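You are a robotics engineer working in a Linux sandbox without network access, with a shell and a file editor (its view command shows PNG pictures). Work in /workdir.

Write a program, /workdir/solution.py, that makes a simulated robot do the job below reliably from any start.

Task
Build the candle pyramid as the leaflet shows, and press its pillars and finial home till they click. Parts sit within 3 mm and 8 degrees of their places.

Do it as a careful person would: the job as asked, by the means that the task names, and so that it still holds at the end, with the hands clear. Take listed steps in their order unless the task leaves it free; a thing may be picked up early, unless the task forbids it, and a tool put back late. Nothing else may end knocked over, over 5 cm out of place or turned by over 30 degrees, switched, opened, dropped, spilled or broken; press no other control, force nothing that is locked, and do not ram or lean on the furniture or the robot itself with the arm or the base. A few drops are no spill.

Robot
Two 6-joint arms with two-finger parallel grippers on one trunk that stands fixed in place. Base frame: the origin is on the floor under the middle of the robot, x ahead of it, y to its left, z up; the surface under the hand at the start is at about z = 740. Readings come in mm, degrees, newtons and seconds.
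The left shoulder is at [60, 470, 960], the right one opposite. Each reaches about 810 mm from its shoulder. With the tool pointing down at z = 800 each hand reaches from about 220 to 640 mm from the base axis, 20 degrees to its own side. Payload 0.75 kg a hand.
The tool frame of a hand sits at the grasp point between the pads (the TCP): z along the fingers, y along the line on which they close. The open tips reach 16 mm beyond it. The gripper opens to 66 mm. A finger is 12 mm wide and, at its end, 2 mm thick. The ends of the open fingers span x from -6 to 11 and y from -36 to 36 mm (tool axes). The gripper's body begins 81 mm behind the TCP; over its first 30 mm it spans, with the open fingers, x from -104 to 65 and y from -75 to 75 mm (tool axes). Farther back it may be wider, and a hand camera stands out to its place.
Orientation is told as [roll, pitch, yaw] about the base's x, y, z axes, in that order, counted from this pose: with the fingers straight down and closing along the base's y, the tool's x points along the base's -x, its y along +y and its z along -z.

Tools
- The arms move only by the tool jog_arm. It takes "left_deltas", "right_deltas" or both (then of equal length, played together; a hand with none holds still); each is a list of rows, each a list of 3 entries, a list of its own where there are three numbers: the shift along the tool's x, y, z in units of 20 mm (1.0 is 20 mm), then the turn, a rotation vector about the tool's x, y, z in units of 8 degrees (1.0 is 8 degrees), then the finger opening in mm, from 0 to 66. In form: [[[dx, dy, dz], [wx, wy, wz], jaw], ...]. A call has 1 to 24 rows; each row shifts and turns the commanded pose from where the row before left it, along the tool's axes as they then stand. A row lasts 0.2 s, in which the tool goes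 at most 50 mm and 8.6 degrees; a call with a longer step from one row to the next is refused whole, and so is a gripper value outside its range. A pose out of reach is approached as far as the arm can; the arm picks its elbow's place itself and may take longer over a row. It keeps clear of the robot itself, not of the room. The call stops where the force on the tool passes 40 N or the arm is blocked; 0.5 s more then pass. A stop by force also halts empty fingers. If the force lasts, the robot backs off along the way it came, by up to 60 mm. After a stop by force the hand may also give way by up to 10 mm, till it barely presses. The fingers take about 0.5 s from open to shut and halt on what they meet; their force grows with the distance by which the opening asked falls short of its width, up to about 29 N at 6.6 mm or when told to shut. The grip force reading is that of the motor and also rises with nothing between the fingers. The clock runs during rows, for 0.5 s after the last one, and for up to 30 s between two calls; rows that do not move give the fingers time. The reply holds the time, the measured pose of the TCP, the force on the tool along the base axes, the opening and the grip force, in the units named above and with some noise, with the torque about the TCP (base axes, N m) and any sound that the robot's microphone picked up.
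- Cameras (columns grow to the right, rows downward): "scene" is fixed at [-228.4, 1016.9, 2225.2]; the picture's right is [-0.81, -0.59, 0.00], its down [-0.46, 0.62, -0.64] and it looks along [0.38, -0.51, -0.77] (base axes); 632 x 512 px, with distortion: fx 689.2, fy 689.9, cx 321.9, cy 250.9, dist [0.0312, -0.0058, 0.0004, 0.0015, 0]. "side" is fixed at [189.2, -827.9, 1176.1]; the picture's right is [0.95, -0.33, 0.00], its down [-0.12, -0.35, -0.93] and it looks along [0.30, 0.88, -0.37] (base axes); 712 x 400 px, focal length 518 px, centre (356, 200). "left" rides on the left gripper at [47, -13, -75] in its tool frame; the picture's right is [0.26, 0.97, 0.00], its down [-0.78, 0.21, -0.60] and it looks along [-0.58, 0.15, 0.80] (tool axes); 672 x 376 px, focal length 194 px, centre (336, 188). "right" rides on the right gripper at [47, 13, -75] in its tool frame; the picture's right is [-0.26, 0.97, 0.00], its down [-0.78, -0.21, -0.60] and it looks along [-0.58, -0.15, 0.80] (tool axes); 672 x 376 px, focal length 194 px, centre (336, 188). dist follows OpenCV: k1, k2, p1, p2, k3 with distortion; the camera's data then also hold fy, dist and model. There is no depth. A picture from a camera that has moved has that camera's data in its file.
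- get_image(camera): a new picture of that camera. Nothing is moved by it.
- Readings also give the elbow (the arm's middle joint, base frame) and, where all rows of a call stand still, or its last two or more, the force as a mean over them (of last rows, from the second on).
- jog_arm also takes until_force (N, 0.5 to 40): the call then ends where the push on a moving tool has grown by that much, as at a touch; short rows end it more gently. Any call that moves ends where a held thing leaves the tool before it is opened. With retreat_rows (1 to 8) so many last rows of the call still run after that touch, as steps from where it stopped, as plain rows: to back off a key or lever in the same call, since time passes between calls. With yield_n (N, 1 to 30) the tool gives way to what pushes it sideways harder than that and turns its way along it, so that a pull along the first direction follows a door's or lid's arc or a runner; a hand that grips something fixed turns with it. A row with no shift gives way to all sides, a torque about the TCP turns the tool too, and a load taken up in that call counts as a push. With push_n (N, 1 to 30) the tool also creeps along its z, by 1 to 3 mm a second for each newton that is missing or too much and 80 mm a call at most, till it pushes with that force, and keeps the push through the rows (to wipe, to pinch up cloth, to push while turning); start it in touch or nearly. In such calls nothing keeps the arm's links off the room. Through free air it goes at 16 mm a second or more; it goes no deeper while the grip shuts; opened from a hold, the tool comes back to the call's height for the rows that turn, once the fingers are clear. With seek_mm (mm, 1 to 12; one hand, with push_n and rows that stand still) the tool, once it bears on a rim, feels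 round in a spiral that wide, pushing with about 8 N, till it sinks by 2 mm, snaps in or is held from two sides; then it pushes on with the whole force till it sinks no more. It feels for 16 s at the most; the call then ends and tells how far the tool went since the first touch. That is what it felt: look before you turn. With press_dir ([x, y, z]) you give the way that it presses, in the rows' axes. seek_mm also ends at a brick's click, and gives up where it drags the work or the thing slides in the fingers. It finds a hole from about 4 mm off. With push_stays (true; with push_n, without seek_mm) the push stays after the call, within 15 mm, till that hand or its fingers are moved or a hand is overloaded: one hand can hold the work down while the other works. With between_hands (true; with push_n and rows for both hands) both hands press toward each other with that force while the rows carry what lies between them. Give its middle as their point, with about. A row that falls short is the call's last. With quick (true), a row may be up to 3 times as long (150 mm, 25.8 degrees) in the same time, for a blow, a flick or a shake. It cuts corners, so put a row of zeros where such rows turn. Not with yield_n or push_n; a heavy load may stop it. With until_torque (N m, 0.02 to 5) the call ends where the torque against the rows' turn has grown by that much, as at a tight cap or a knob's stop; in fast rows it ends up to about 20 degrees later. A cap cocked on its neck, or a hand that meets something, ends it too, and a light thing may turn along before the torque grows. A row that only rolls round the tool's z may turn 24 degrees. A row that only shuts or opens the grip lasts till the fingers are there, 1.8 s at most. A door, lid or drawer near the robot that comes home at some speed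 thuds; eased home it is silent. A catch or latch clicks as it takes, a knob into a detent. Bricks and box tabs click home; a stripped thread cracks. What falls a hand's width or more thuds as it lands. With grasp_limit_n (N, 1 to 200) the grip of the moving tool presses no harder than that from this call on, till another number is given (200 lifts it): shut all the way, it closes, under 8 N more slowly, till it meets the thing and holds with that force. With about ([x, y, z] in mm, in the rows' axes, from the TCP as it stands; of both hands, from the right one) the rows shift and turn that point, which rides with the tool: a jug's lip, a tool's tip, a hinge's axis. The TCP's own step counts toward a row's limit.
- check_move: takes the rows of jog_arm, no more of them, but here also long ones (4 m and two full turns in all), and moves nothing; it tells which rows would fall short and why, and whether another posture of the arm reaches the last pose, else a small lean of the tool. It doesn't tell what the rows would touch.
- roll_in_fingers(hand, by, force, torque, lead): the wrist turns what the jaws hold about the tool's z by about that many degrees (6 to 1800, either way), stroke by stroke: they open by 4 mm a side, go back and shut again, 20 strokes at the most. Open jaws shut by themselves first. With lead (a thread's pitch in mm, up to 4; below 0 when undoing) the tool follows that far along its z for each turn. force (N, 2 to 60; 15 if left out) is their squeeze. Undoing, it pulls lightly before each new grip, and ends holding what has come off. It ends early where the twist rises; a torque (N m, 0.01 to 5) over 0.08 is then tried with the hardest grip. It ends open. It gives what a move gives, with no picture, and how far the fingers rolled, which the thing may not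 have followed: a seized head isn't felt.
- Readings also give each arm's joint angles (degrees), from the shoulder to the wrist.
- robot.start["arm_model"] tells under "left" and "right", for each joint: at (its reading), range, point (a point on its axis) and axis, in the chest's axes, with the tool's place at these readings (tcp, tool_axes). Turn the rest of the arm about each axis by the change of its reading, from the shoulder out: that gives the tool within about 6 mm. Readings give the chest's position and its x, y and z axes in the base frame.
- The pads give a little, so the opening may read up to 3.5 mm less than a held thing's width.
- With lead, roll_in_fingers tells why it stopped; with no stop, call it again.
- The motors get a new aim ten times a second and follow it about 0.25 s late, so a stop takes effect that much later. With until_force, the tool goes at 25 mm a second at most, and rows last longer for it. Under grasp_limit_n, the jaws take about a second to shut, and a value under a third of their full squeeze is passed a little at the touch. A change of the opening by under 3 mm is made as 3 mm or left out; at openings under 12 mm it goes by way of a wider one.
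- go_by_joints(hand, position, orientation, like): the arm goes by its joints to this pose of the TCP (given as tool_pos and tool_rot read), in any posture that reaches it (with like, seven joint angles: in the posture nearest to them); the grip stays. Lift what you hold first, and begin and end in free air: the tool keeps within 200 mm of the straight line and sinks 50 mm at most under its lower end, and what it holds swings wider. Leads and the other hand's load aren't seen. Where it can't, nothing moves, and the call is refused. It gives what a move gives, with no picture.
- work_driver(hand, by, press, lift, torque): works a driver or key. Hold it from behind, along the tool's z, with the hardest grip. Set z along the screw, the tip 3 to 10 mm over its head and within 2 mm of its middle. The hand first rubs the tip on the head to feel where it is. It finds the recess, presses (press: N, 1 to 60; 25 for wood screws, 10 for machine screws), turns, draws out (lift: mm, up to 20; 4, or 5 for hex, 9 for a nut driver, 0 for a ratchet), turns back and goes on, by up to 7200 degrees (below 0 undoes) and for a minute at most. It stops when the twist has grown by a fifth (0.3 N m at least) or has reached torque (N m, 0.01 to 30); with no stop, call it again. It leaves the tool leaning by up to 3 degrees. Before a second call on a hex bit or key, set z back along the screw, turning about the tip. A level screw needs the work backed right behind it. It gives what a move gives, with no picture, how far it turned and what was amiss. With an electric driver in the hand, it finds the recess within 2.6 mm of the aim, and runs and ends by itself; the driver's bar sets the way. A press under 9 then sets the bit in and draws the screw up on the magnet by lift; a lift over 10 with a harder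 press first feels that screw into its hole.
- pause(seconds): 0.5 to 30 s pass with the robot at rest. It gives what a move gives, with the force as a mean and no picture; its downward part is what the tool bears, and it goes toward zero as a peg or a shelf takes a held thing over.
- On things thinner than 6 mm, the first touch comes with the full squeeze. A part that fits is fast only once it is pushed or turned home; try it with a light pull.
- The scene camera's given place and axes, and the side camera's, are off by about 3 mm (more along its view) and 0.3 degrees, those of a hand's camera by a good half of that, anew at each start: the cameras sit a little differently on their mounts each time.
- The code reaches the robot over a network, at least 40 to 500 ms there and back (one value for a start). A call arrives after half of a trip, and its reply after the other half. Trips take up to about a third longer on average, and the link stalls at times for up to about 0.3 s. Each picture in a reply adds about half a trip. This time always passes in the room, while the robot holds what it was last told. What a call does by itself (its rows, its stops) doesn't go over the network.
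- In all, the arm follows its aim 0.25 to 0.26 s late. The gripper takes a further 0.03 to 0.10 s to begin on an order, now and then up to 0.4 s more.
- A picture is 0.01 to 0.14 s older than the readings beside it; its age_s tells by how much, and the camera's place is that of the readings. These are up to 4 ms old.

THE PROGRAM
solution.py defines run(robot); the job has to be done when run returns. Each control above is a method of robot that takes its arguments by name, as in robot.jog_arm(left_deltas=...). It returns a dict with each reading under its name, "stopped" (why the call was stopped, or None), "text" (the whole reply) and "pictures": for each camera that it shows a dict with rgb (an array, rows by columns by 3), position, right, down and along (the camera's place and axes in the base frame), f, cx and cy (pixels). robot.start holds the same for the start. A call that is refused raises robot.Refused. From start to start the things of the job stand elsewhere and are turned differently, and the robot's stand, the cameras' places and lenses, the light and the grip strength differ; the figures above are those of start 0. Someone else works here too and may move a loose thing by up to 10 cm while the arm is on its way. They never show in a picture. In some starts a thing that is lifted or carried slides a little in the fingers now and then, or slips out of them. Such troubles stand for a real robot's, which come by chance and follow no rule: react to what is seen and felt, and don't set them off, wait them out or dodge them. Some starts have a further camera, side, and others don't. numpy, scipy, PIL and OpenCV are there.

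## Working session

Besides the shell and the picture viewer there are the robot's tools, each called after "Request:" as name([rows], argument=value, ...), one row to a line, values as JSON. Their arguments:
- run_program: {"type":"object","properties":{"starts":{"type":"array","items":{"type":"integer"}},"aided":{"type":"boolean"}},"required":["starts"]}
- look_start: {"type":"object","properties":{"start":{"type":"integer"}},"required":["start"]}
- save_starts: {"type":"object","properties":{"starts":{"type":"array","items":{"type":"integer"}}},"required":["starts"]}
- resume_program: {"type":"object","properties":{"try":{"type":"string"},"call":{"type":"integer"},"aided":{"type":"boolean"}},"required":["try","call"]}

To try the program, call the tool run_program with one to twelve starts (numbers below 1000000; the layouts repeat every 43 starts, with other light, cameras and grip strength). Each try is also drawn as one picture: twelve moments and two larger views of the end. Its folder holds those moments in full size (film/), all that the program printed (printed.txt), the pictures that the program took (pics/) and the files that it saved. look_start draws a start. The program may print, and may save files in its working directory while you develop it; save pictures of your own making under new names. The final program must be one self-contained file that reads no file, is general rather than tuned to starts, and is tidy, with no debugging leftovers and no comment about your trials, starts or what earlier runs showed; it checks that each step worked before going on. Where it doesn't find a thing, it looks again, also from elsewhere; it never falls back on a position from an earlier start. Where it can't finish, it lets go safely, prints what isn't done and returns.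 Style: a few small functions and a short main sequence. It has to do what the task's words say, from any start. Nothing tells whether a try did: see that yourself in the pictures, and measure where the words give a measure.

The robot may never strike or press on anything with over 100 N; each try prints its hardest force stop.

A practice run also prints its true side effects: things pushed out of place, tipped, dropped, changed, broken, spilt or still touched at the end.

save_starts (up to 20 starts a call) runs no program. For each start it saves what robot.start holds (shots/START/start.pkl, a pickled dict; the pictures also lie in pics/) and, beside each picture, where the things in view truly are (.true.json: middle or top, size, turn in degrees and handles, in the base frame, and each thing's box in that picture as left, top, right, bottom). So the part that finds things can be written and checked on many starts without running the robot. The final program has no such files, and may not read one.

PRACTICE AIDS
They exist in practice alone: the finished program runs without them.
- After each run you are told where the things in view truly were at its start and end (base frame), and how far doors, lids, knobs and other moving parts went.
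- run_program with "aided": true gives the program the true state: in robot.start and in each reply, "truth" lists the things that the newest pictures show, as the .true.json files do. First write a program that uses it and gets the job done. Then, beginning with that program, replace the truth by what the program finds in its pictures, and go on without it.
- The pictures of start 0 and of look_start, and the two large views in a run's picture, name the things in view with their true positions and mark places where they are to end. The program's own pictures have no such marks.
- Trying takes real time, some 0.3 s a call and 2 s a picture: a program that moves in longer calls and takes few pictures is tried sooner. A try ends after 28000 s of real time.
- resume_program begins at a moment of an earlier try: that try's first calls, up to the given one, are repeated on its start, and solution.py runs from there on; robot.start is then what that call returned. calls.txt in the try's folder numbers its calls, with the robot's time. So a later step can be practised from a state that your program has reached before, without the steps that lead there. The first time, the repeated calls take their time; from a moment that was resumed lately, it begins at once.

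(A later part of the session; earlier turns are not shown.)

```bash
cd /workdir; cat src/p9_skills.py
```

```text
# ---------------------------------------------------------------- picking and placing

IN_HAND = (0.8, 0.3, 0.8, 1.2, 2.5, 1.2)
SLIP = (4, 0.4, 6, 3, 12, 3)
PECKS = [(0, 0), (0, 0), (1, 0), (-1, 0), (0, 1), (0, -1), (2, 0), (-2, 0)]
PRESS_FORCES = (8, 14, 20, 25, 30, 34)


def close_in(shop, plan, part):
    """Bring the open fingers round a part under the camera's eye."""
    arm, grip = plan.arm, plan.grip
    shop.travel(arm, exits(part.T @ grip.T)[0], grip.opening)
    for distance in (16, 0):
        view = shop.look(arm)
        log("  near", part.kind, view.scores.get(part), step_between(arm.tool.T, part.T @ grip.T))  #dev
        if not shop.track(view, part):
            shop.lose(shop.one("base") if not shop.track(view, shop.one("base")) else part)
            raise Trouble("it isn't where it was")
        arm.slide(part.T @ grip.T @ shift(0, 0, -distance))
    if np.linalg.norm(step_between(arm.tool.T, part.T @ grip.T)[:3]) > 2:
        arm.slide(part.T @ grip.T)
    log("  close", step_between(np.eye(4), inverse(arm.tool.T) @ part.T @ grip.T))  #dev
    arm.grip = grip


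def shut(arm):
    """Shut the fingers, and check that they have met what they should."""
    arm.set_opening(0)
    log("  width", arm.width, arm.grip.width)  #dev
    if abs(arm.width + 1 - arm.grip.width) > 3.5:
        raise Trouble("the grip missed")


def back_off(arm):
    """Open the fingers and draw them back."""
    arm.set_opening(arm.grip.opening)
    arm.held = arm.grip = None
    arm.slide(exits(arm.tool.T)[0])


def pick(shop, plan, part):
    """Grip a part and lift it."""
    arm, grip = plan.arm, plan.grip
    close_in(shop, plan, part)
    shut(arm)
    pads = arm.tool.T @ grip.pads
    aside = (inverse(pads) @ part.T @ grip.T @ grip.pads)[1, 3]
    lift = max(LIFT, ENTRY[part.kind] + 10) if shop.one("base") in part.lineage()[1:] else LIFT
    shop.settle(part, arm.tool, shift(*-aside * pads[:3, 1]) @ part.T, IN_HAND, pads)
    arm.held, part.seat = part, None
    arm.slide(shift(0, 0, 20 if part.kind == "base" else lift) @ arm.tool.T, 90, free=False)
    watch(shop, arm)


def watch(shop, arm, target=None):
    """Look at the held part and at what it is going onto; follow it if it has slid in the fingers."""
    part, pads = arm.held, arm.tool.T @ arm.grip.pads
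    shop.belief.loosen(part, np.multiply(IN_HAND, 0.2), pads)
    before = part.local  #dev
    view = shop.look(arm)
    if arm.width < 1.5:
        raise Trouble("it slipped out of the fingers")
    if not shop.confirm(view, part, SLIP, pads) and not find_in_hand(shop, view):
        raise Trouble("it has shifted in the fingers")
    log("  held", view.scores.get(part), step_between(before @ shift(*part.shape.middle), part.local @ shift(*part.shape.middle)), arm.width, view.scores.get(target))  #dev
    if target and not shop.track(view, target) and not shop.track(view, shop.one("base")):
        shop.lose(shop.one("base"))
        raise Trouble("the base isn't where it was")


def find_in_hand(shop, view):
    """Find a held part again that has slid or swung far in the fingers."""
    arm, part = view.arm, view.arm.held
    pads = arm.tool.T @ arm.grip.pads
    for drop, swing in itertools.product((0, 8, 16), (0, 20, -20, 45, -45)):
        T = shift(0, 0, -drop) @ pads @ turn("y", swing) @ inverse(pads) @ part.T
        if shop.try_moved(view, part, inverse(part.T) @ T, SLIP, pads):
            return True
    return False


def carry(shop, arm, places, target):
    """Bring the held part over the place that suits the hold best; returns its index and the part's turn there."""
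    part = arm.held
    entry = ENTRY[part.kind] if target else 0
    visits = Visits(arm, arm.grip.at(inverse(part.local)), part, equal_poses(part, places), entry + HOVER)
    end = visits.best(shop.obstacles(part))[1]
    if end is None:
        return None
    k = min(range(len(places)), key=lambda k: np.linalg.norm(places[k][:3, 3] - end[:3, 3]))
    log("  carry", k, arm.joints_for(end @ inverse(part.local)).round())  #dev
    shop.travel(arm, end @ shift(0, 0, entry + HOVER) @ inverse(part.local))
    watch(shop, arm, target)
    return k, inverse(places[k]) @ end


def thread(shop, arm, target, place, mouth):
    """Get the held part into the mouth of a hole that lies this high over its place, in light pecks."""
    part = arm.held

    def move(height, aside, speed=80, free=True):
        arm.slide(shift(*aside) @ place() @ shift(0, 0, mouth + height) @ inverse(part.local), speed, free)

    def miss(aside):
        return apply(inverse(place()), part.T[:3, 3] - aside) - UP * mouth
    for ahead, across in PECKS:
        sight = unit((part.T[:3, 3] - arm.camera.T[:3, 3]) * [1, 1, 0])
        aside = ahead * sight + across * np.cross(UP, sight)
        for tries, height in enumerate((7, 3, 2.6, 2.3, 2, 2, 2)):
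            move(height, aside, free=height + mouth > ENTRY[part.kind])
            if tries < 2:
                watch(shop, arm, target)
            log("  hover", miss(aside), step_between(place(), part.T)[3:])  #dev
            if tries and np.linalg.norm(miss(aside)[:2]) < 0.45 + 0.1 * tries and miss(aside)[2] < 4.5:
                break
        move(-7, aside, 40, free=False)
        log("  peck", (ahead, across), miss(0), arm.force)  #dev
        if miss(0)[2] < -3.5:
            return
    raise Trouble("it doesn't go in")


def lower(arm, place):
    """Lower the held part till it bears lightly."""
    height = apply(inverse(place), arm.held.T[:3, 3])[2]
    arm.slide(shift(*place[:3, 2] * -(height + 4)) @ arm.tool.T, 40, free=False)
    log("  down", step_between(place, arm.held.T), arm.force)  #dev


def let_go(shop, arm, parent):
    """Leave the held part where it is; returns whether it is then seen there."""
    part = arm.held
    if part.kind in SUPPORTS:
        shop.settle(part, None, laid_flat(part.T), np.multiply(FLAT, 0.3))
    else:
        shop.settle(part, parent, part.T, (0.7, 0.7, 1, 2, 2, 2))
    arm.held = None
    unsettle(shop, parent)
    back_off(arm)
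    view = shop.look(arm)
    seen = shop.track(view, part)
    log("  left", view.scores.get(part), seen)  #dev
    return seen


def unsettle(shop, body):
    """Allow for a body, and what carries it, having been moved a little by a touch."""
    for link in body.lineage() if body else []:
        shop.belief.loosen(link, (0.5, 0.5, 0, 0, 0, 0.5) if link.kind == "base" else (0.2, 0.2, 0.1, 0.4, 0.4, 3))


def holder(shop, part):
    return next((arm for arm in shop.arms if arm.held is part), None)


def set_down(shop, part, places):
    """Take a part to one of some places on the table."""
    if not holder(shop, part):
        plan = plan_transfer(shop.arms, part, places, shop.obstacles(part))
        if not plan.arm:
            raise Trouble("no grip would do")
        pick(shop, plan, part)
    arm = holder(shop, part)
    chosen = carry(shop, arm, places, None)
    if not chosen:
        raise Trouble("there is no place to put it down")
    place = places[chosen[0]] @ chosen[1]
    arm.slide(shift(0, 0, 6) @ place @ inverse(part.local), 80)
    arm.slide(shift(0, 0, -3) @ place @ inverse(part.local), 40, free=False)
    if not let_go(shop, arm, None):
        shop.lose(part)
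        raise Trouble("it didn't stay where it was put")


def resting_places(shop, part):
    """Poses in which a part could be put down, well clear of the other things."""
    xy = np.mgrid[300:620:20, -480:481:20].reshape(2, -1).T
    others = np.vstack([apply(body.T, body.shape.skin(8)[0]) for body in shop.bodies if body is not part])
    room = cKDTree(others[others[:, 2] > BOARD_Z + 1, :2]).query(xy)[0] - part.shape.radius
    floors = [floor_heights(shop.bodies, xy + 0.9 * part.shape.radius * np.array(way)) for way in np.ndindex(3, 3) - np.ones(2)]
    room[(np.ptp(floors, axis=0) > 0) | (floors[4] > BOARD_Z) | ~shop.on_table(xy, part.shape.radius + 15)] = -1
    worth = np.minimum(room, 50) + np.minimum(np.linalg.norm(xy - shop.one("base").T[:2, 3], axis=1), 260) / 3
    worth -= np.linalg.norm(xy - part.middle[:2], axis=1) / 15 + np.abs(xy[:, 0] - 420) / 10
    places = []
    for _ in range(3):
        k = np.where(room > 4, worth, -np.inf).argmax()
        places += [shift(*xy[k], floors[4][k]) @ T for T in resting_poses(part.kind, 45) if room[k] > 4]
        room[np.linalg.norm(xy - xy[k], axis=1) < 90] = -1
    return [T for T in places if T[2, 2] < 0.99 or part.kind in ("turntable", "hub", "yoke")]


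def lay_handier(shop, part, seats):
    """Lay a part down so that it can be taken to a seat from there; returns whether there was such a way."""
    obstacles, options = shop.obstacles(part), []
    for T in resting_places(shop, part):
        if plan_transfer(shop.arms, part, [T], obstacles).cost < AWKWARD:
            options.append((plan_transfer(shop.arms, Body(part.kind, T), seats, obstacles).cost, T))
    cost, T = min(options, key=lambda option: option[0], default=(np.inf, None))
    log("  handier", len(options), cost)  #dev
    if cost < AWKWARD:
        set_down(shop, part, [T])
    return cost < AWKWARD


# ---------------------------------------------------------------- the pyramid

AWKWARD = 7.0
SEAT = 15.8
SEATS = {
    "turntable": ("base", [shift(0, 0, SEAT)]),
    "fir": ("turntable", [shift(0, 0, PLATE) @ FIGURE_SOCKETS[0]]),
    "toadstool": ("turntable", [shift(0, 0, PLATE) @ FIGURE_SOCKETS[1]]),
    "snowman": ("turntable", [shift(0, 0, PLATE) @ FIGURE_SOCKETS[2]]),
    "candle": ("base", [shift(*at, SEAT) for at in CUPS]),
    "pillar": ("base", [shift(*at, SEAT) for at in PILLAR_SOCKETS]),
    "yoke": ("base", [shift(0, 0, SEAT + 114)]),
    "spindle": ("turntable", [shift(0, 0, PLATE)]),
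    "hub": ("spindle", [shift(0, 0, 121.7)]),
    "vane": ("hub", [shift(0, 0, 19) @ slot for slot in SLOTS]),
    "finial": ("hub", [shift(0, 0, 19)]),
}


def seat_pose(shop, kind, k):
    """Where a part of this kind belongs, as the things that hold it now stand."""
    parent, seats = SEATS[kind]
    T = shop.one(parent).T @ seats[k]
    if kind == "yoke":
        a, b = (apply(pillar.T, UP * 114) for pillar in sorted(shop.all("pillar"), key=lambda pillar: pillar.seat))
        return shift(*(a + b) / 2) @ turn("z", bearing(a - b))
    if kind == "spindle":
        axis = apply(shop.one("yoke").T, UP * 5) - T[:3, 3]
        return pose(T[:3, 3], Rotation.align_vectors([axis], [T[:3, 2]])[0].as_matrix() @ T[:3, :3])
    return T


def free_seats(shop, kind):
    return [k for k in range(len(SEATS[kind][1])) if all(part.seat != k for part in shop.all(kind))]


def sits(shop, part, k):
    """Whether a part is where it belongs."""
    x, y, z = apply(inverse(seat_pose(shop, part.kind, k)), part.T[:3, 3])
    tilt = angle_between(seat_pose(shop, part.kind, k)[:3, 2], part.T[:3, 2])
    log("SITS", part.kind, np.array([x, y, z, tilt]))  #dev
    return math.hypot(x, y) < 2.5 and z < (5 if part.kind in PRESS_GRIPS else 2.5) and tilt < 6.5


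def best_plan(shop, parts):
    """The part that is best taken to a free seat next, and the plan for it."""
    seats = [seat_pose(shop, parts[0].kind, k) for k in free_seats(shop, parts[0].kind)]
    lying = [part for part in parts if part.T[2, 2] < 0.9]
    plans = [(part, plan_transfer(shop.arms, part, seats, shop.obstacles(part))) for part in lying or parts]
    return min(plans, key=lambda option: option[1].cost)


def turn_rotor(shop, parts):
    """Turn the rotor so that one of these vanes can be put in; returns whether there was such a way."""
    hub = shop.one("hub")
    for angle in (30, -30, 60, -60, 90, -90, 120, -120):
        with turned_by(hub, angle):
            if best_plan(shop, parts)[1].cost > AWKWARD:
                continue
        step = float(np.clip(angle, -60, 60))
        spin = hub.T @ turn("z", step) @ inverse(hub.T)
        plans = [(vane, plan_transfer(shop.arms, vane, [spin @ vane.T], shop.obstacles(vane), ROOT_GRIPS))
                 for vane in shop.riders(hub) if vane.kind == "vane"]
        vane, plan = min(plans, key=lambda option: option[1].cost, default=(None, Plan()))
        log("  rotor", angle, plan.cost)  #dev
        if plan.arm:
            close_in(shop, plan, vane)
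            arm = plan.arm
            arm.set_opening(plan.grip.width + 4)
            arc = [hub.T @ turn("z", share * step) @ vane.local @ plan.grip.T for share in np.linspace(0, 1, 9)[1:]]
            arm.follow([arm.joints_for(T) for T in arc], 40, free=False)
            hub.local = hub.local @ turn("z", step)
            shop.belief.loosen(hub, (0.3, 0.3, 0.1, 0.5, 0.5, 6))
            back_off(arm)
            shop.track(shop.look(arm), hub)
            return True
    return False


@contextlib.contextmanager
def turned_by(body, angle):
    before = body.local
    body.local = before @ turn("z", angle)
    try:
        yield
    finally:
        body.local = before


def fit_part(shop, parts):
    """Put one of these like parts into its place."""
    kind = parts[0].kind
    target, free = shop.one(SEATS[kind][0]), free_seats(shop, kind)
    part = next((part for part in parts if holder(shop, part)), None)
    if not part:
        part, plan = best_plan(shop, parts)
        log("PLAN", kind, plan.arm and plan.arm.side, round(plan.cost, 2), *([(plan.grip.T @ plan.grip.pads)[:3, 3], plan.grip.T[:3, 2], plan.arm.joints_for(part.T @ plan.grip.T).round()] if plan.arm else []))  #dev
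        if plan.cost > AWKWARD:
            if kind == "vane" and turn_rotor(shop, parts) or lay_handier(shop, part, [seat_pose(shop, kind, k) for k in free]):
                return
        if not plan.arm:
            raise Trouble("no grip would do")
        pick(shop, plan, part)
    arm = holder(shop, part)
    chosen = carry(shop, arm, [seat_pose(shop, kind, k) for k in free], target)
    if not chosen:
        return set_down(shop, part, resting_places(shop, part))
    k, spin = free[chosen[0]], chosen[1]

    def place():
        return seat_pose(shop, kind, k) @ spin
    for mouth in (ENTRY[kind], 19.5) if kind == "spindle" else (ENTRY[kind],):
        thread(shop, arm, target, place, mouth)
    clicks = arm.clicks
    lower(arm, place())
    watch(shop, arm, target)
    if not let_go(shop, arm, target):
        shop.lose(part)
        raise Trouble("it didn't stay in its place")
    if not sits(shop, part, k):
        raise Trouble("it doesn't sit right")
    part.seat, part.clicked = k, arm.clicks > clicks


def press_home(shop, part):
    """Press a pillar or the finial down till it clicks."""
    plan = plan_transfer(shop.arms, part, [part.T], shop.obstacles(part), PRESS_GRIPS[part.kind])
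    log("PRESS", part.kind, plan.arm and plan.arm.side, round(plan.cost, 2), *([plan.grip.T[:3, 2], plan.arm.joints_for(part.T @ plan.grip.T).round()] if plan.arm else []))  #dev
    if not plan.arm:
        raise Trouble("no grip would do")
    arm, clicks = plan.arm, plan.arm.clicks
    close_in(shop, plan, part)
    shut(arm)
    try:
        arm.push_down(PRESS_FORCES, 9)
    finally:
        part.clicked = arm.clicks > clicks
        shop.belief.loosen(part, (0.4, 0.4, 2, 1, 1, 0))
        unsettle(shop, part.parent)
    back_off(arm)
    shop.track(shop.look(arm), part)
    sits(shop, part, part.seat)  #dev
    if not part.clicked:
        raise Trouble("it didn't click")


def base_spot(shop):
    """A place for the base that both arms reach well, and that is clear of the other things."""
    xy = np.mgrid[330:600:6, -120:140:6].reshape(2, -1).T
    xy = xy[shop.on_table(xy, 102)]
    cost = sum((np.maximum(np.linalg.norm(xy - SHOULDERS[side][:2], axis=1) - easy, 0) / 50) ** 2
               for side, easy in (("left", 520), ("right", 560)))
    for body in shop.bodies:
        if body.kind != "base":
            gap = cKDTree(apply(body.T, body.shape.skin(8)[0])[:, :2]).query(xy)[0] - 98
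            cost += np.where(gap < 8, 100, 0 if body.kind in SUPPORTS else np.maximum(60 - gap, 0) / 20)
    return xy[cost.argmin()]


def place_base(shop, base):
    """Stand the base where both arms can build on it."""
    spot = base_spot(shop)
    if holder(shop, base) or np.linalg.norm(base.T[:2, 3] - spot) > 15 or abs(bearing(base.T[:3, 0]) % 180 - 135) > 25:
        set_down(shop, base, [shift(*spot, TABLE_Z) @ turn("z", yaw) for yaw in (-45, -33, -57)])
    base.seat = 0


def next_step(shop):
    """The first step of the leaflet that isn't done: its name, a function and what that works on."""
    base = shop.one("base")
    if base.seat is None and not shop.riders(base):
        return "the base", place_base, base
    for kind in SEATS:
        if kind in DEV.get("skip", ()):  #dev
            continue  #dev
        loose = [part for part in shop.all(kind) if part.seat is None]
        for part in shop.all(kind):
            if kind in PRESS_GRIPS and part.seat is not None and not part.clicked:
                return f"the click of {kind} {len(shop.all(kind)) - len(loose)}", press_home, part
        if loose:
            return f"{kind} {len(shop.all(kind)) - len(loose) + 1}", fit_part, loose
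    return None


def recover(shop):
    """Get the hands clear after some trouble, and find what has got lost."""
    for arm in shop.arms:
        with contextlib.suppress(Trouble):
            if arm.held and arm.width < 1.5:
                shop.lose(arm.held)
                arm.held = None
            if arm.held:
                arm.slide(shift(0, 0, 25) @ arm.tool.T, 80, free=False)
            elif arm.grip:
                back_off(arm)
    shop.find_missing()


def build(shop):
    """Work through the leaflet; returns the name of the step that couldn't be done, if any."""
    tries = collections.Counter()
    while step := next_step(shop):
        name, action, subject = step
        tries[name] += 1
        dev_step(shop, name)  #dev
        if tries[name] > 6 or shop.missing:
            return name
        try:
            action(shop, subject)
        except Trouble as trouble:
            log("TROUBLE", name, trouble)  #dev
            recover(shop)
    return None
```

```bash
cd /workdir; cat src/p1_geo.py src/p2_shapes.py src/p3_parts.txt src/p3z_nodes.py
```

```text
# ---------------------------------------------------------------- geometry

UP = np.array([0.0, 0.0, 1.0])
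TABLE_Z = 740.0
BOARD_Z = 748.0


def unit(v):
    return v / np.maximum(np.linalg.norm(v, axis=-1, keepdims=True), 1e-9)


def shift(x=0.0, y=0.0, z=0.0):
    T = np.eye(4)
    T[:3, 3] = x, y, z
    return T


def turn(axis, degrees):
    """Rotation about the x, y or z axis as a 4 x 4 pose."""
    i, j = {"x": (1, 2), "y": (2, 0), "z": (0, 1)}[axis]
    T = np.eye(4)
    T[i, i] = T[j, j] = math.cos(math.radians(degrees))
    T[j, i] = math.sin(math.radians(degrees))
    T[i, j] = -T[j, i]
    return T


def pose(position, rotation):
    T = np.eye(4)
    T[:3, :3], T[:3, 3] = rotation, position
    return T


def inverse(T):
    return pose(-T[:3, :3].T @ T[:3, 3], T[:3, :3].T)


def apply(T, points):
    return np.asarray(points, float) @ T[:3, :3].T + T[:3, 3]


def nudged(T, step):
    """T shifted by step[:3] (mm) and turned about its origin by step[3:] (degrees), in outer axes."""
    return pose(T[:3, 3] + step[:3], cv2.Rodrigues(np.radians(step[3:]))[0] @ T[:3, :3])


def step_between(A, B):
    """The step that nudges A into B."""
    spin = Rotation.from_matrix(B[:3, :3] @ A[:3, :3].T).as_rotvec(degrees=True)
    return np.r_[B[:3, 3] - A[:3, 3], spin]


def angle_between(a, b):
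    return math.degrees(math.acos(np.clip(unit(a) @ unit(b), -1, 1)))


def bearing(v):
    return math.degrees(math.atan2(v[1], v[0]))


def tool_pose(x, y, z, heading, tilt):
    """A tool pose whose fingers lean from straight down toward a heading."""
    return shift(x, y, z) @ turn("z", heading) @ turn("y", 180 - tilt)


# ---------------------------------------------------------------- shapes

TABLE, BOARD, WOOD, BLADE, WHITE, RED, GREEN, BRASS, HOLE, BLACK = range(10)


def turned(colour, *profile, at=(0, 0)):
    """A convex solid of revolution from (z, radius) pairs."""
    n = 8 * int(np.clip(round(max(r for _, r in profile) ** 0.5 * 0.8), 2, 8))
    a = np.arange(n) * 2 * np.pi / n
    grow = 2 / (1 + math.cos(np.pi / n))
    rings = [np.c_[at[0] + grow * r * np.cos(a), at[1] + grow * r * np.sin(a), 0 * a + z] for z, r in profile]
    return [(colour, np.array(rings))]


def rod(colour, z0, z1, radius, at=(0, 0)):
    return turned(colour, (z0, radius), (z1, radius), at=at)


def socket(colour, z0, z1, radius, bore, at=(0, 0)):
    return rod(colour, z0, z1, radius, at) + rod(HOLE, z1, z1 + 0.05, bore, at)


def stack(colour, *levels):
    """A convex solid from rectangles (z, x0, x1, y0, y1)."""
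    rings = [[(x0, y0, z), (x1, y0, z), (x1, y1, z), (x0, y1, z)] for z, x0, x1, y0, y1 in levels]
    return [(colour, np.array(rings, float))]


def block(colour, x0, x1, y0, y1, z0, z1):
    return stack(colour, (z0, x0, x1, y0, y1), (z1, x0, x1, y0, y1))


def leaf(colour, thickness, *outline):
    """A flat convex solid that is symmetric about x, from (x, half width) pairs."""
    ring = [(x, -w) for x, w in outline] + [(x, w) for x, w in outline[::-1]]
    return [(colour, np.array([[(x, y, z) for x, y in ring] for z in (-thickness / 2, thickness / 2)]))]


def copies(solids, poses):
    return [(colour, apply(T, rings)) for T in poses for colour, rings in solids]


def mirrored(solids):
    return [(colour, rings[:, ::-1] * [1, -1, 1]) for colour, rings in solids]


class Shape:
    """Convex solids with the face planes and edges that are needed to draw them."""

    def __init__(self, solids):
        self.solids = solids
        self.colours = np.array([colour for colour, _ in solids])
        self.planes, edges = [], []
        for _, rings in solids:
            after = np.roll(rings, -1, 1)
            side = unit(np.cross(after[:-1] - rings[:-1] + after[1:] - rings[1:], rings[1:] - rings[:-1]))
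            cap = np.ones_like(rings[:1]) * unit(np.cross(rings[0], after[0]).sum(0))
            faces = np.concatenate([-cap, side, cap])
            normals = np.vstack([-cap[0, 0], cap[0, 0], *side])
            anchors = np.vstack([rings[0, 0], rings[-1, 0], *rings[:-1]])
            self.planes.append((normals, (normals * anchors).sum(1)))
            edges.append(np.stack([rings, after, faces[:-1], faces[1:]], 2).reshape(-1, 4, 3))
            edges.append(np.stack([rings[:-1], rings[1:], side, np.roll(side, 1, 1)], 2).reshape(-1, 4, 3))
        self.edges = np.concatenate(edges)
        self.sharp = (self.edges[:, 2] * self.edges[:, 3]).sum(1) < 0.75
        low = np.array([rings.min((0, 1)) for _, rings in solids])
        high = np.array([rings.max((0, 1)) for _, rings in solids])
        self.corners = np.stack([np.where(pick, high, low) for pick in np.ndindex(2, 2, 2)], 1)
        self.middle = (low.min(0) + high.max(0)) / 2
        self.vertices = np.vstack([rings.reshape(-1, 3) for _, rings in solids])
        self.radius = np.linalg.norm(self.vertices - self.middle, axis=1).max()
        self.low, self.high = low, high

    def gaps(self, points, limit=15.0):
        """About how far each point lies outside the shape, up to a limit; below zero inside."""
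        def within(xyz, low, high):
            inner = (xyz > (low - limit)[:, None]) & (xyz < (high + limit)[:, None])
            return np.flatnonzero(inner[0] & inner[1] & inner[2])
        gap = np.full(len(points), float(limit))
        near = within(points.T, self.low.min(0), self.high.max(0))
        xyz = np.ascontiguousarray(points.T[:, near])
        for low, high, (normals, offsets) in zip(self.low, self.high, self.planes if len(near) else []):
            index = within(xyz, low, high)
            gap[near[index]] = np.minimum(gap[near[index]], (normals @ xyz[:, index] - offsets[:, None]).max(0))
        return gap

    @functools.cache
    def skin(self, spacing):
        """Points on the surface about this far apart, and their colours."""
        points, colours = [], []
        for colour, rings in self.solids:
            rings = np.concatenate([rings[:1].mean(1, keepdims=True) + 0 * rings[:1], rings,
                                    rings[-1:].mean(1, keepdims=True) + 0 * rings[:1]])
            for a, b in zip(rings, rings[1:]):
                up = np.linspace(0, 1, 2 + int(2 * np.linalg.norm(b - a, axis=1).max() / spacing))[:, None, None]
                ring = a + up * (b - a)
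                side = np.roll(ring, -1, 1) - ring
                along = np.linspace(0, 1, 2 + int(2 * np.linalg.norm(side, axis=2).max() / spacing))[:-1]
                points.append((ring + along[:, None, None, None] * side).reshape(-1, 3))
                colours.append(np.full(len(points[-1]), colour))
        points, colours = np.vstack(points), np.concatenate(colours)
        index = np.unique(np.round(points / spacing) @ [1, 1e3, 1e6], return_index=True)[1]
        index = index[self.gaps(points[index], 1) > -0.2]
        return points[index], colours[index]

    def cast(self, origin, rays, k):
        """Distance along each ray to solid k (inf for a miss) and the normal there."""
        normals, offsets = self.planes[k]
        slope = rays @ normals.T + 1e-12
        t = (offsets - normals @ origin) / slope
        entries = np.where(slope < 0, t, -np.inf)
        face = entries.argmax(1)
        enter = entries[np.arange(len(rays)), face]
        hit = (enter < np.where(slope > 0, t, np.inf).min(1)) & (enter > 0)
        return np.where(hit, enter, np.inf), normals[face]


CUPS = [(x * 50, y * 60) for x in (1, -1) for y in (1, -1)]
PILLAR_SOCKETS = [(x * 66, 0) for x in (1, -1)]
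FIGURE_SOCKETS = [turn("z", 60 + 120 * k) @ shift(31) for k in range(3)]
SLOTS = [turn("z", 60 * k) @ shift(17.6~) for k in range(6)]
CANDLE_STANDS = [(0, y) for y in (93, 31, -31, -93)]
PILLAR_STANDS = [(79.8~, 92.9~), (80~, -2.3~)]
SPINDLE_STAND = (79.9~, -96.9~)
FIGURE_STANDS = [(-65~, -41.9~), (-155.1~, -41.8~), (-110.1~, -101.9~)]
VANE_STANDS = [shift(-180.3~ + 48 * k, 147.8~, 17.2~) @ turn("z", -90) for k in range(6)]
FINIAL_STAND = (-30.1~, -60.8~)
DISC = 16.8~
PLATE = 22.1~

SOLIDS = {
    "base": rod(WOOD, 0, 6, 97) + rod(HOLE, 6~, 11.8~, 98) + turned(WOOD, (11, 97~), (DISC, 94~))
    + socket(BRASS, DISC, 29.7~, 10.7~, 4.2~)
    + copies(socket(WOOD, DISC, 29.6~, 10.7~, 4~), [shift(*at) for at in PILLAR_SOCKETS])
    + copies(rod(BRASS, DISC, DISC + 1, 15.5~) + socket(BRASS, DISC, 30.6~, 9.4~, 7.2~), [shift(*at) for at in CUPS]),
    "turntable": rod(BRASS, 0, 18, 3) + rod(WHITE, 18, PLATE, 44) + socket(WOOD, PLATE, 41.6~, 7.6~, 2.9~)
    + copies(socket(WOOD, PLATE, 30.9~, 7.7~, 3.9~), FIGURE_SOCKETS),
    "fir": rod(WOOD, 0, 9, 3.5) + rod(WOOD, 9, 18, 5.5) + turned(GREEN, (18.3~, 12~), (32, 5.9~))
    + turned(GREEN, (31.9~, 10~), (44, 3.9~)) + turned(GREEN, (44.2~, 7.5~), (57, 0.5)),
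    "toadstool": rod(WOOD, 0, 9, 3.5) + rod(WHITE, 8.7~, 31, 8~)
    + turned(RED, (30.2~, 12.4~), (34, 12.5~), (40, 10.3~), (43, 7.7~), (45, 2)),
    "snowman": rod(WOOD, 0, 9, 3.5) + turned(WHITE, (9.1~, 7.3~), (13, 10.8~), (19, 11.2~), (25, 11.1~), (30, 6))
    + turned(WHITE, (29, 5.5), (32, 7.4~), (37, 8.3~), (42.5, 7.5~)) + rod(BLACK, 42, 44.1~, 8.7~) + rod(BLACK, 43, 52.1~, 5.4~),
    "candle": turned(RED, (0, 6.9), (62.8~, 6.9), (69.6~, 1.5)),
    "pillar": rod(WOOD, 0, 14, 4) + rod(WOOD, 13, 25~, 8) + rod(RED, 17, 20.5, 8.2)
    + turned(WOOD, (24, 6.1~), (45, 7.5~), (82, 5.8~))
    + turned(WOOD, (82, 5.7), (91.6~, 7.5~), (113.9~, 8~)) + rod(RED, 106.3~, 109.8~, 8.2)
    + rod(WOOD, 113, 125.4~, 3.9~),
    "spindle": rod(BRASS, 0, 110, 2.6~) + rod(RED, 108~, 120, 7.2~) + rod(RED, 120.1~, 121.7~, 13.8~)
    + turned(BRASS, (121, 3.7), (135, 3.7), (137, 2)),
    "yoke": block(RED, -60, 60, -8~, 8~, 0.9~, 9.8~)
    + copies(socket(WOOD, 0, 10, 11.9~, 4.2~), [shift(*at) for at in PILLAR_SOCKETS]) + socket(WOOD, 0, 10, 12.1~, 3.1~),
    "hub": rod(WOOD, 0, 18.9~, 27.1~) + rod(WOOD, 19, 28, 2.8~) + copies(block(HOLE, -5.2~, 4.8~, -2.4~, 2.4~, 19, 19.8), SLOTS),
    "vane": block(WOOD, -4, 5.5~, -2.2, 2.2, -13.7~, 0) + block(WOOD, -3.8~, 25~, -2.6~, 2.5~, 0, 18.3~)
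    + copies(leaf(BLADE, 1.5, (21.7~, 6.3~), (80.2~, 20.5~), (84.7~, 18.1~), (91~, 4.5~)), [shift(0, 0, 10~) @ turn("x", 39.3~)]),
    "finial": rod(HOLE, -0.05, 0, 3.4) + rod(RED, 0, 9~, 7.3~) + rod(RED, 8, 30, 5.1~) + turned(RED, (27, 5.1), (29.5~, 7.4~), (35.5~, 7.4~), (45.5~, 0.7)),
    "right board": block(BOARD, -182.5~, 111.3~, -131.1~, 127.1~, -8, 0)
    + copies(socket(BOARD, 0, 11.3~, 12.1~, 8.1~), [shift(*at) for at in CANDLE_STANDS])
    + copies(socket(BOARD, 0, 12.9~, 8.9~, 4.5), [shift(*at) for at in PILLAR_STANDS])
    + copies(socket(BOARD, 0, 7.2~, 9.1~, 4.6~), [shift(*at) for at in FIGURE_STANDS])
    + rod(BOARD, 0, 23~, 8.1~, SPINDLE_STAND) + socket(BOARD, 0, 15~, 9.3~, 4.5, (-125.7~, 69.5~)),
    "left board": block(BOARD, -207.9~, 86.7~, -90.2~, 168.5~, -8, 0) + socket(BOARD, 0, 9.4~, 12.5~, 8.1~, FINIAL_STAND)
    + copies(block(BOARD, -8.4~, 9.6~, -6.9~, 6.6~, -16.5, -2.1~), VANE_STANDS),
    "leaflet": copies(block(WHITE, 0, 2, -210~, 210~, 0, 297~), [turn("y", 29~)]),
    "palm": block(BLACK, -32, 32, -79, 79, -115, -77) + block(BLACK, 20, 69, -40, 40, -115, -68)
    + stack(BLACK, (-138, -80, -66, -29, 29), (-118, -116, -30, -29, 29), (-92, -105, -96, -29, 29))
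    + block(BLACK, -70, 0, -29, 29, -140, -105) + block(BLACK, -42, 42, -48, 48, -245, -111),
    "finger": stack(BLACK, (-37, -19.4~, 19.2~, 4.7~, 27~), (-10, -9.4~, 14.5~, 2~, 15.5~), (15.6~, -0.3~, 9.2~, -0.6~, 1.3~))
    + stack(BLACK, (-75, -23, 24, 8, 24), (-56, -25, 21, 6.3, 24), (-37, -19.6, 19, 5, 24))
    + copies(rod(BLACK, 4, 24.8~, 9~), [shift(19.1~, 0, -48.6~) @ turn("x", -90)]),
}
# ---------------------------------------------------------------- estimated poses

class Node:
    """A pose that is kept relative to a parent node (None: the base frame)."""

    def __init__(self, local, parent=None):
        self.local, self.parent, self.slot = local, parent, None

    @property
    def T(self):
        return self.parent.T @ self.local if self.parent else self.local

    def lineage(self):
        return [self] + (self.parent.lineage() if self.parent else [])

    def spread(self):
        """The step in base axes that each of the node's six unknowns causes."""
        return np.kron(np.eye(2), self.T[:3, :3])

    def correct(self, step):
        self.local = self.local @ nudged(np.eye(4), step)


class Body(Node):
    """A thing with a shape."""

    def __init__(self, kind, local, parent=None):
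        super().__init__(local, parent)
        self.kind, self.shape = kind, SHAPES[kind]
        self.seat, self.clicked = None, False

    @property
    def middle(self):
        return apply(self.T, self.shape.middle)


def lever(offset):
    """Turns a step about one point into the same step about a point at this offset."""
    M = np.eye(6)
    M[:3, 3:] = np.radians(np.cross(offset, np.eye(3)))
    return M


class Belief:
    """The joint uncertainty of all estimated poses: the covariance of a Kalman filter."""

    def __init__(self):
        self.nodes, self.P = [], np.zeros((0, 0))

    def reset(self, node, sigma, frame=None):
        """Forget what is known of a node's pose on its parent, but for these spreads."""
        if node not in self.nodes:
            node.slot = slice(len(self.P), len(self.P) + 6)
            self.nodes.append(node)
            self.P = np.pad(self.P, (0, 6))
        self.P[node.slot] = self.P[:, node.slot] = 0
        self.loosen(node, sigma, frame)
        return node

    def loosen(self, node, sigma, frame=None):
        """Add uncertainty (mm and degrees) along and about the axes of a frame, by default the node's own."""
        A = np.eye(6)
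        if frame is not None:
            relative = inverse(node.T) @ frame
            A = lever(-relative[:3, 3]) @ np.kron(np.eye(2), relative[:3, :3])
        self.P[node.slot, node.slot] += A * np.square(sigma) @ A.T

    def attach(self, body, parent, T, sigma, frame=None):
        body.parent, body.local = parent, inverse(parent.T) @ T if parent else T
        return self.reset(body, sigma, frame)

    def fade(self, node, kept, sigma):
        """Let a node's pose drift back toward its parent's, keeping this share of the difference."""
        node.local = nudged(np.eye(4), kept * step_between(np.eye(4), node.local))
        self.P[node.slot] *= kept
        self.P[:, node.slot] *= kept
        self.loosen(node, np.multiply(sigma, math.sqrt(1 - kept ** 2)))

    def sensitivity(self, node, point):
        """The node's step about a point per unit of each unknown."""
        G = np.zeros((6, len(self.P)))
        for link in node.lineage():
            if link.slot:
                G[:, link.slot] = lever(point - link.T[:3, 3]) @ link.spread()
        return G

    def correct(self, step):
        for node in self.nodes:
            node.correct(step[node.slot])

    def save(self):
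        return self.P.copy(), [vars(node).copy() for node in self.nodes]

    def restore(self, saved):
        self.P = saved[0].copy()
        for node, fields in zip(self.nodes, saved[1]):
            vars(node).update(fields)
```

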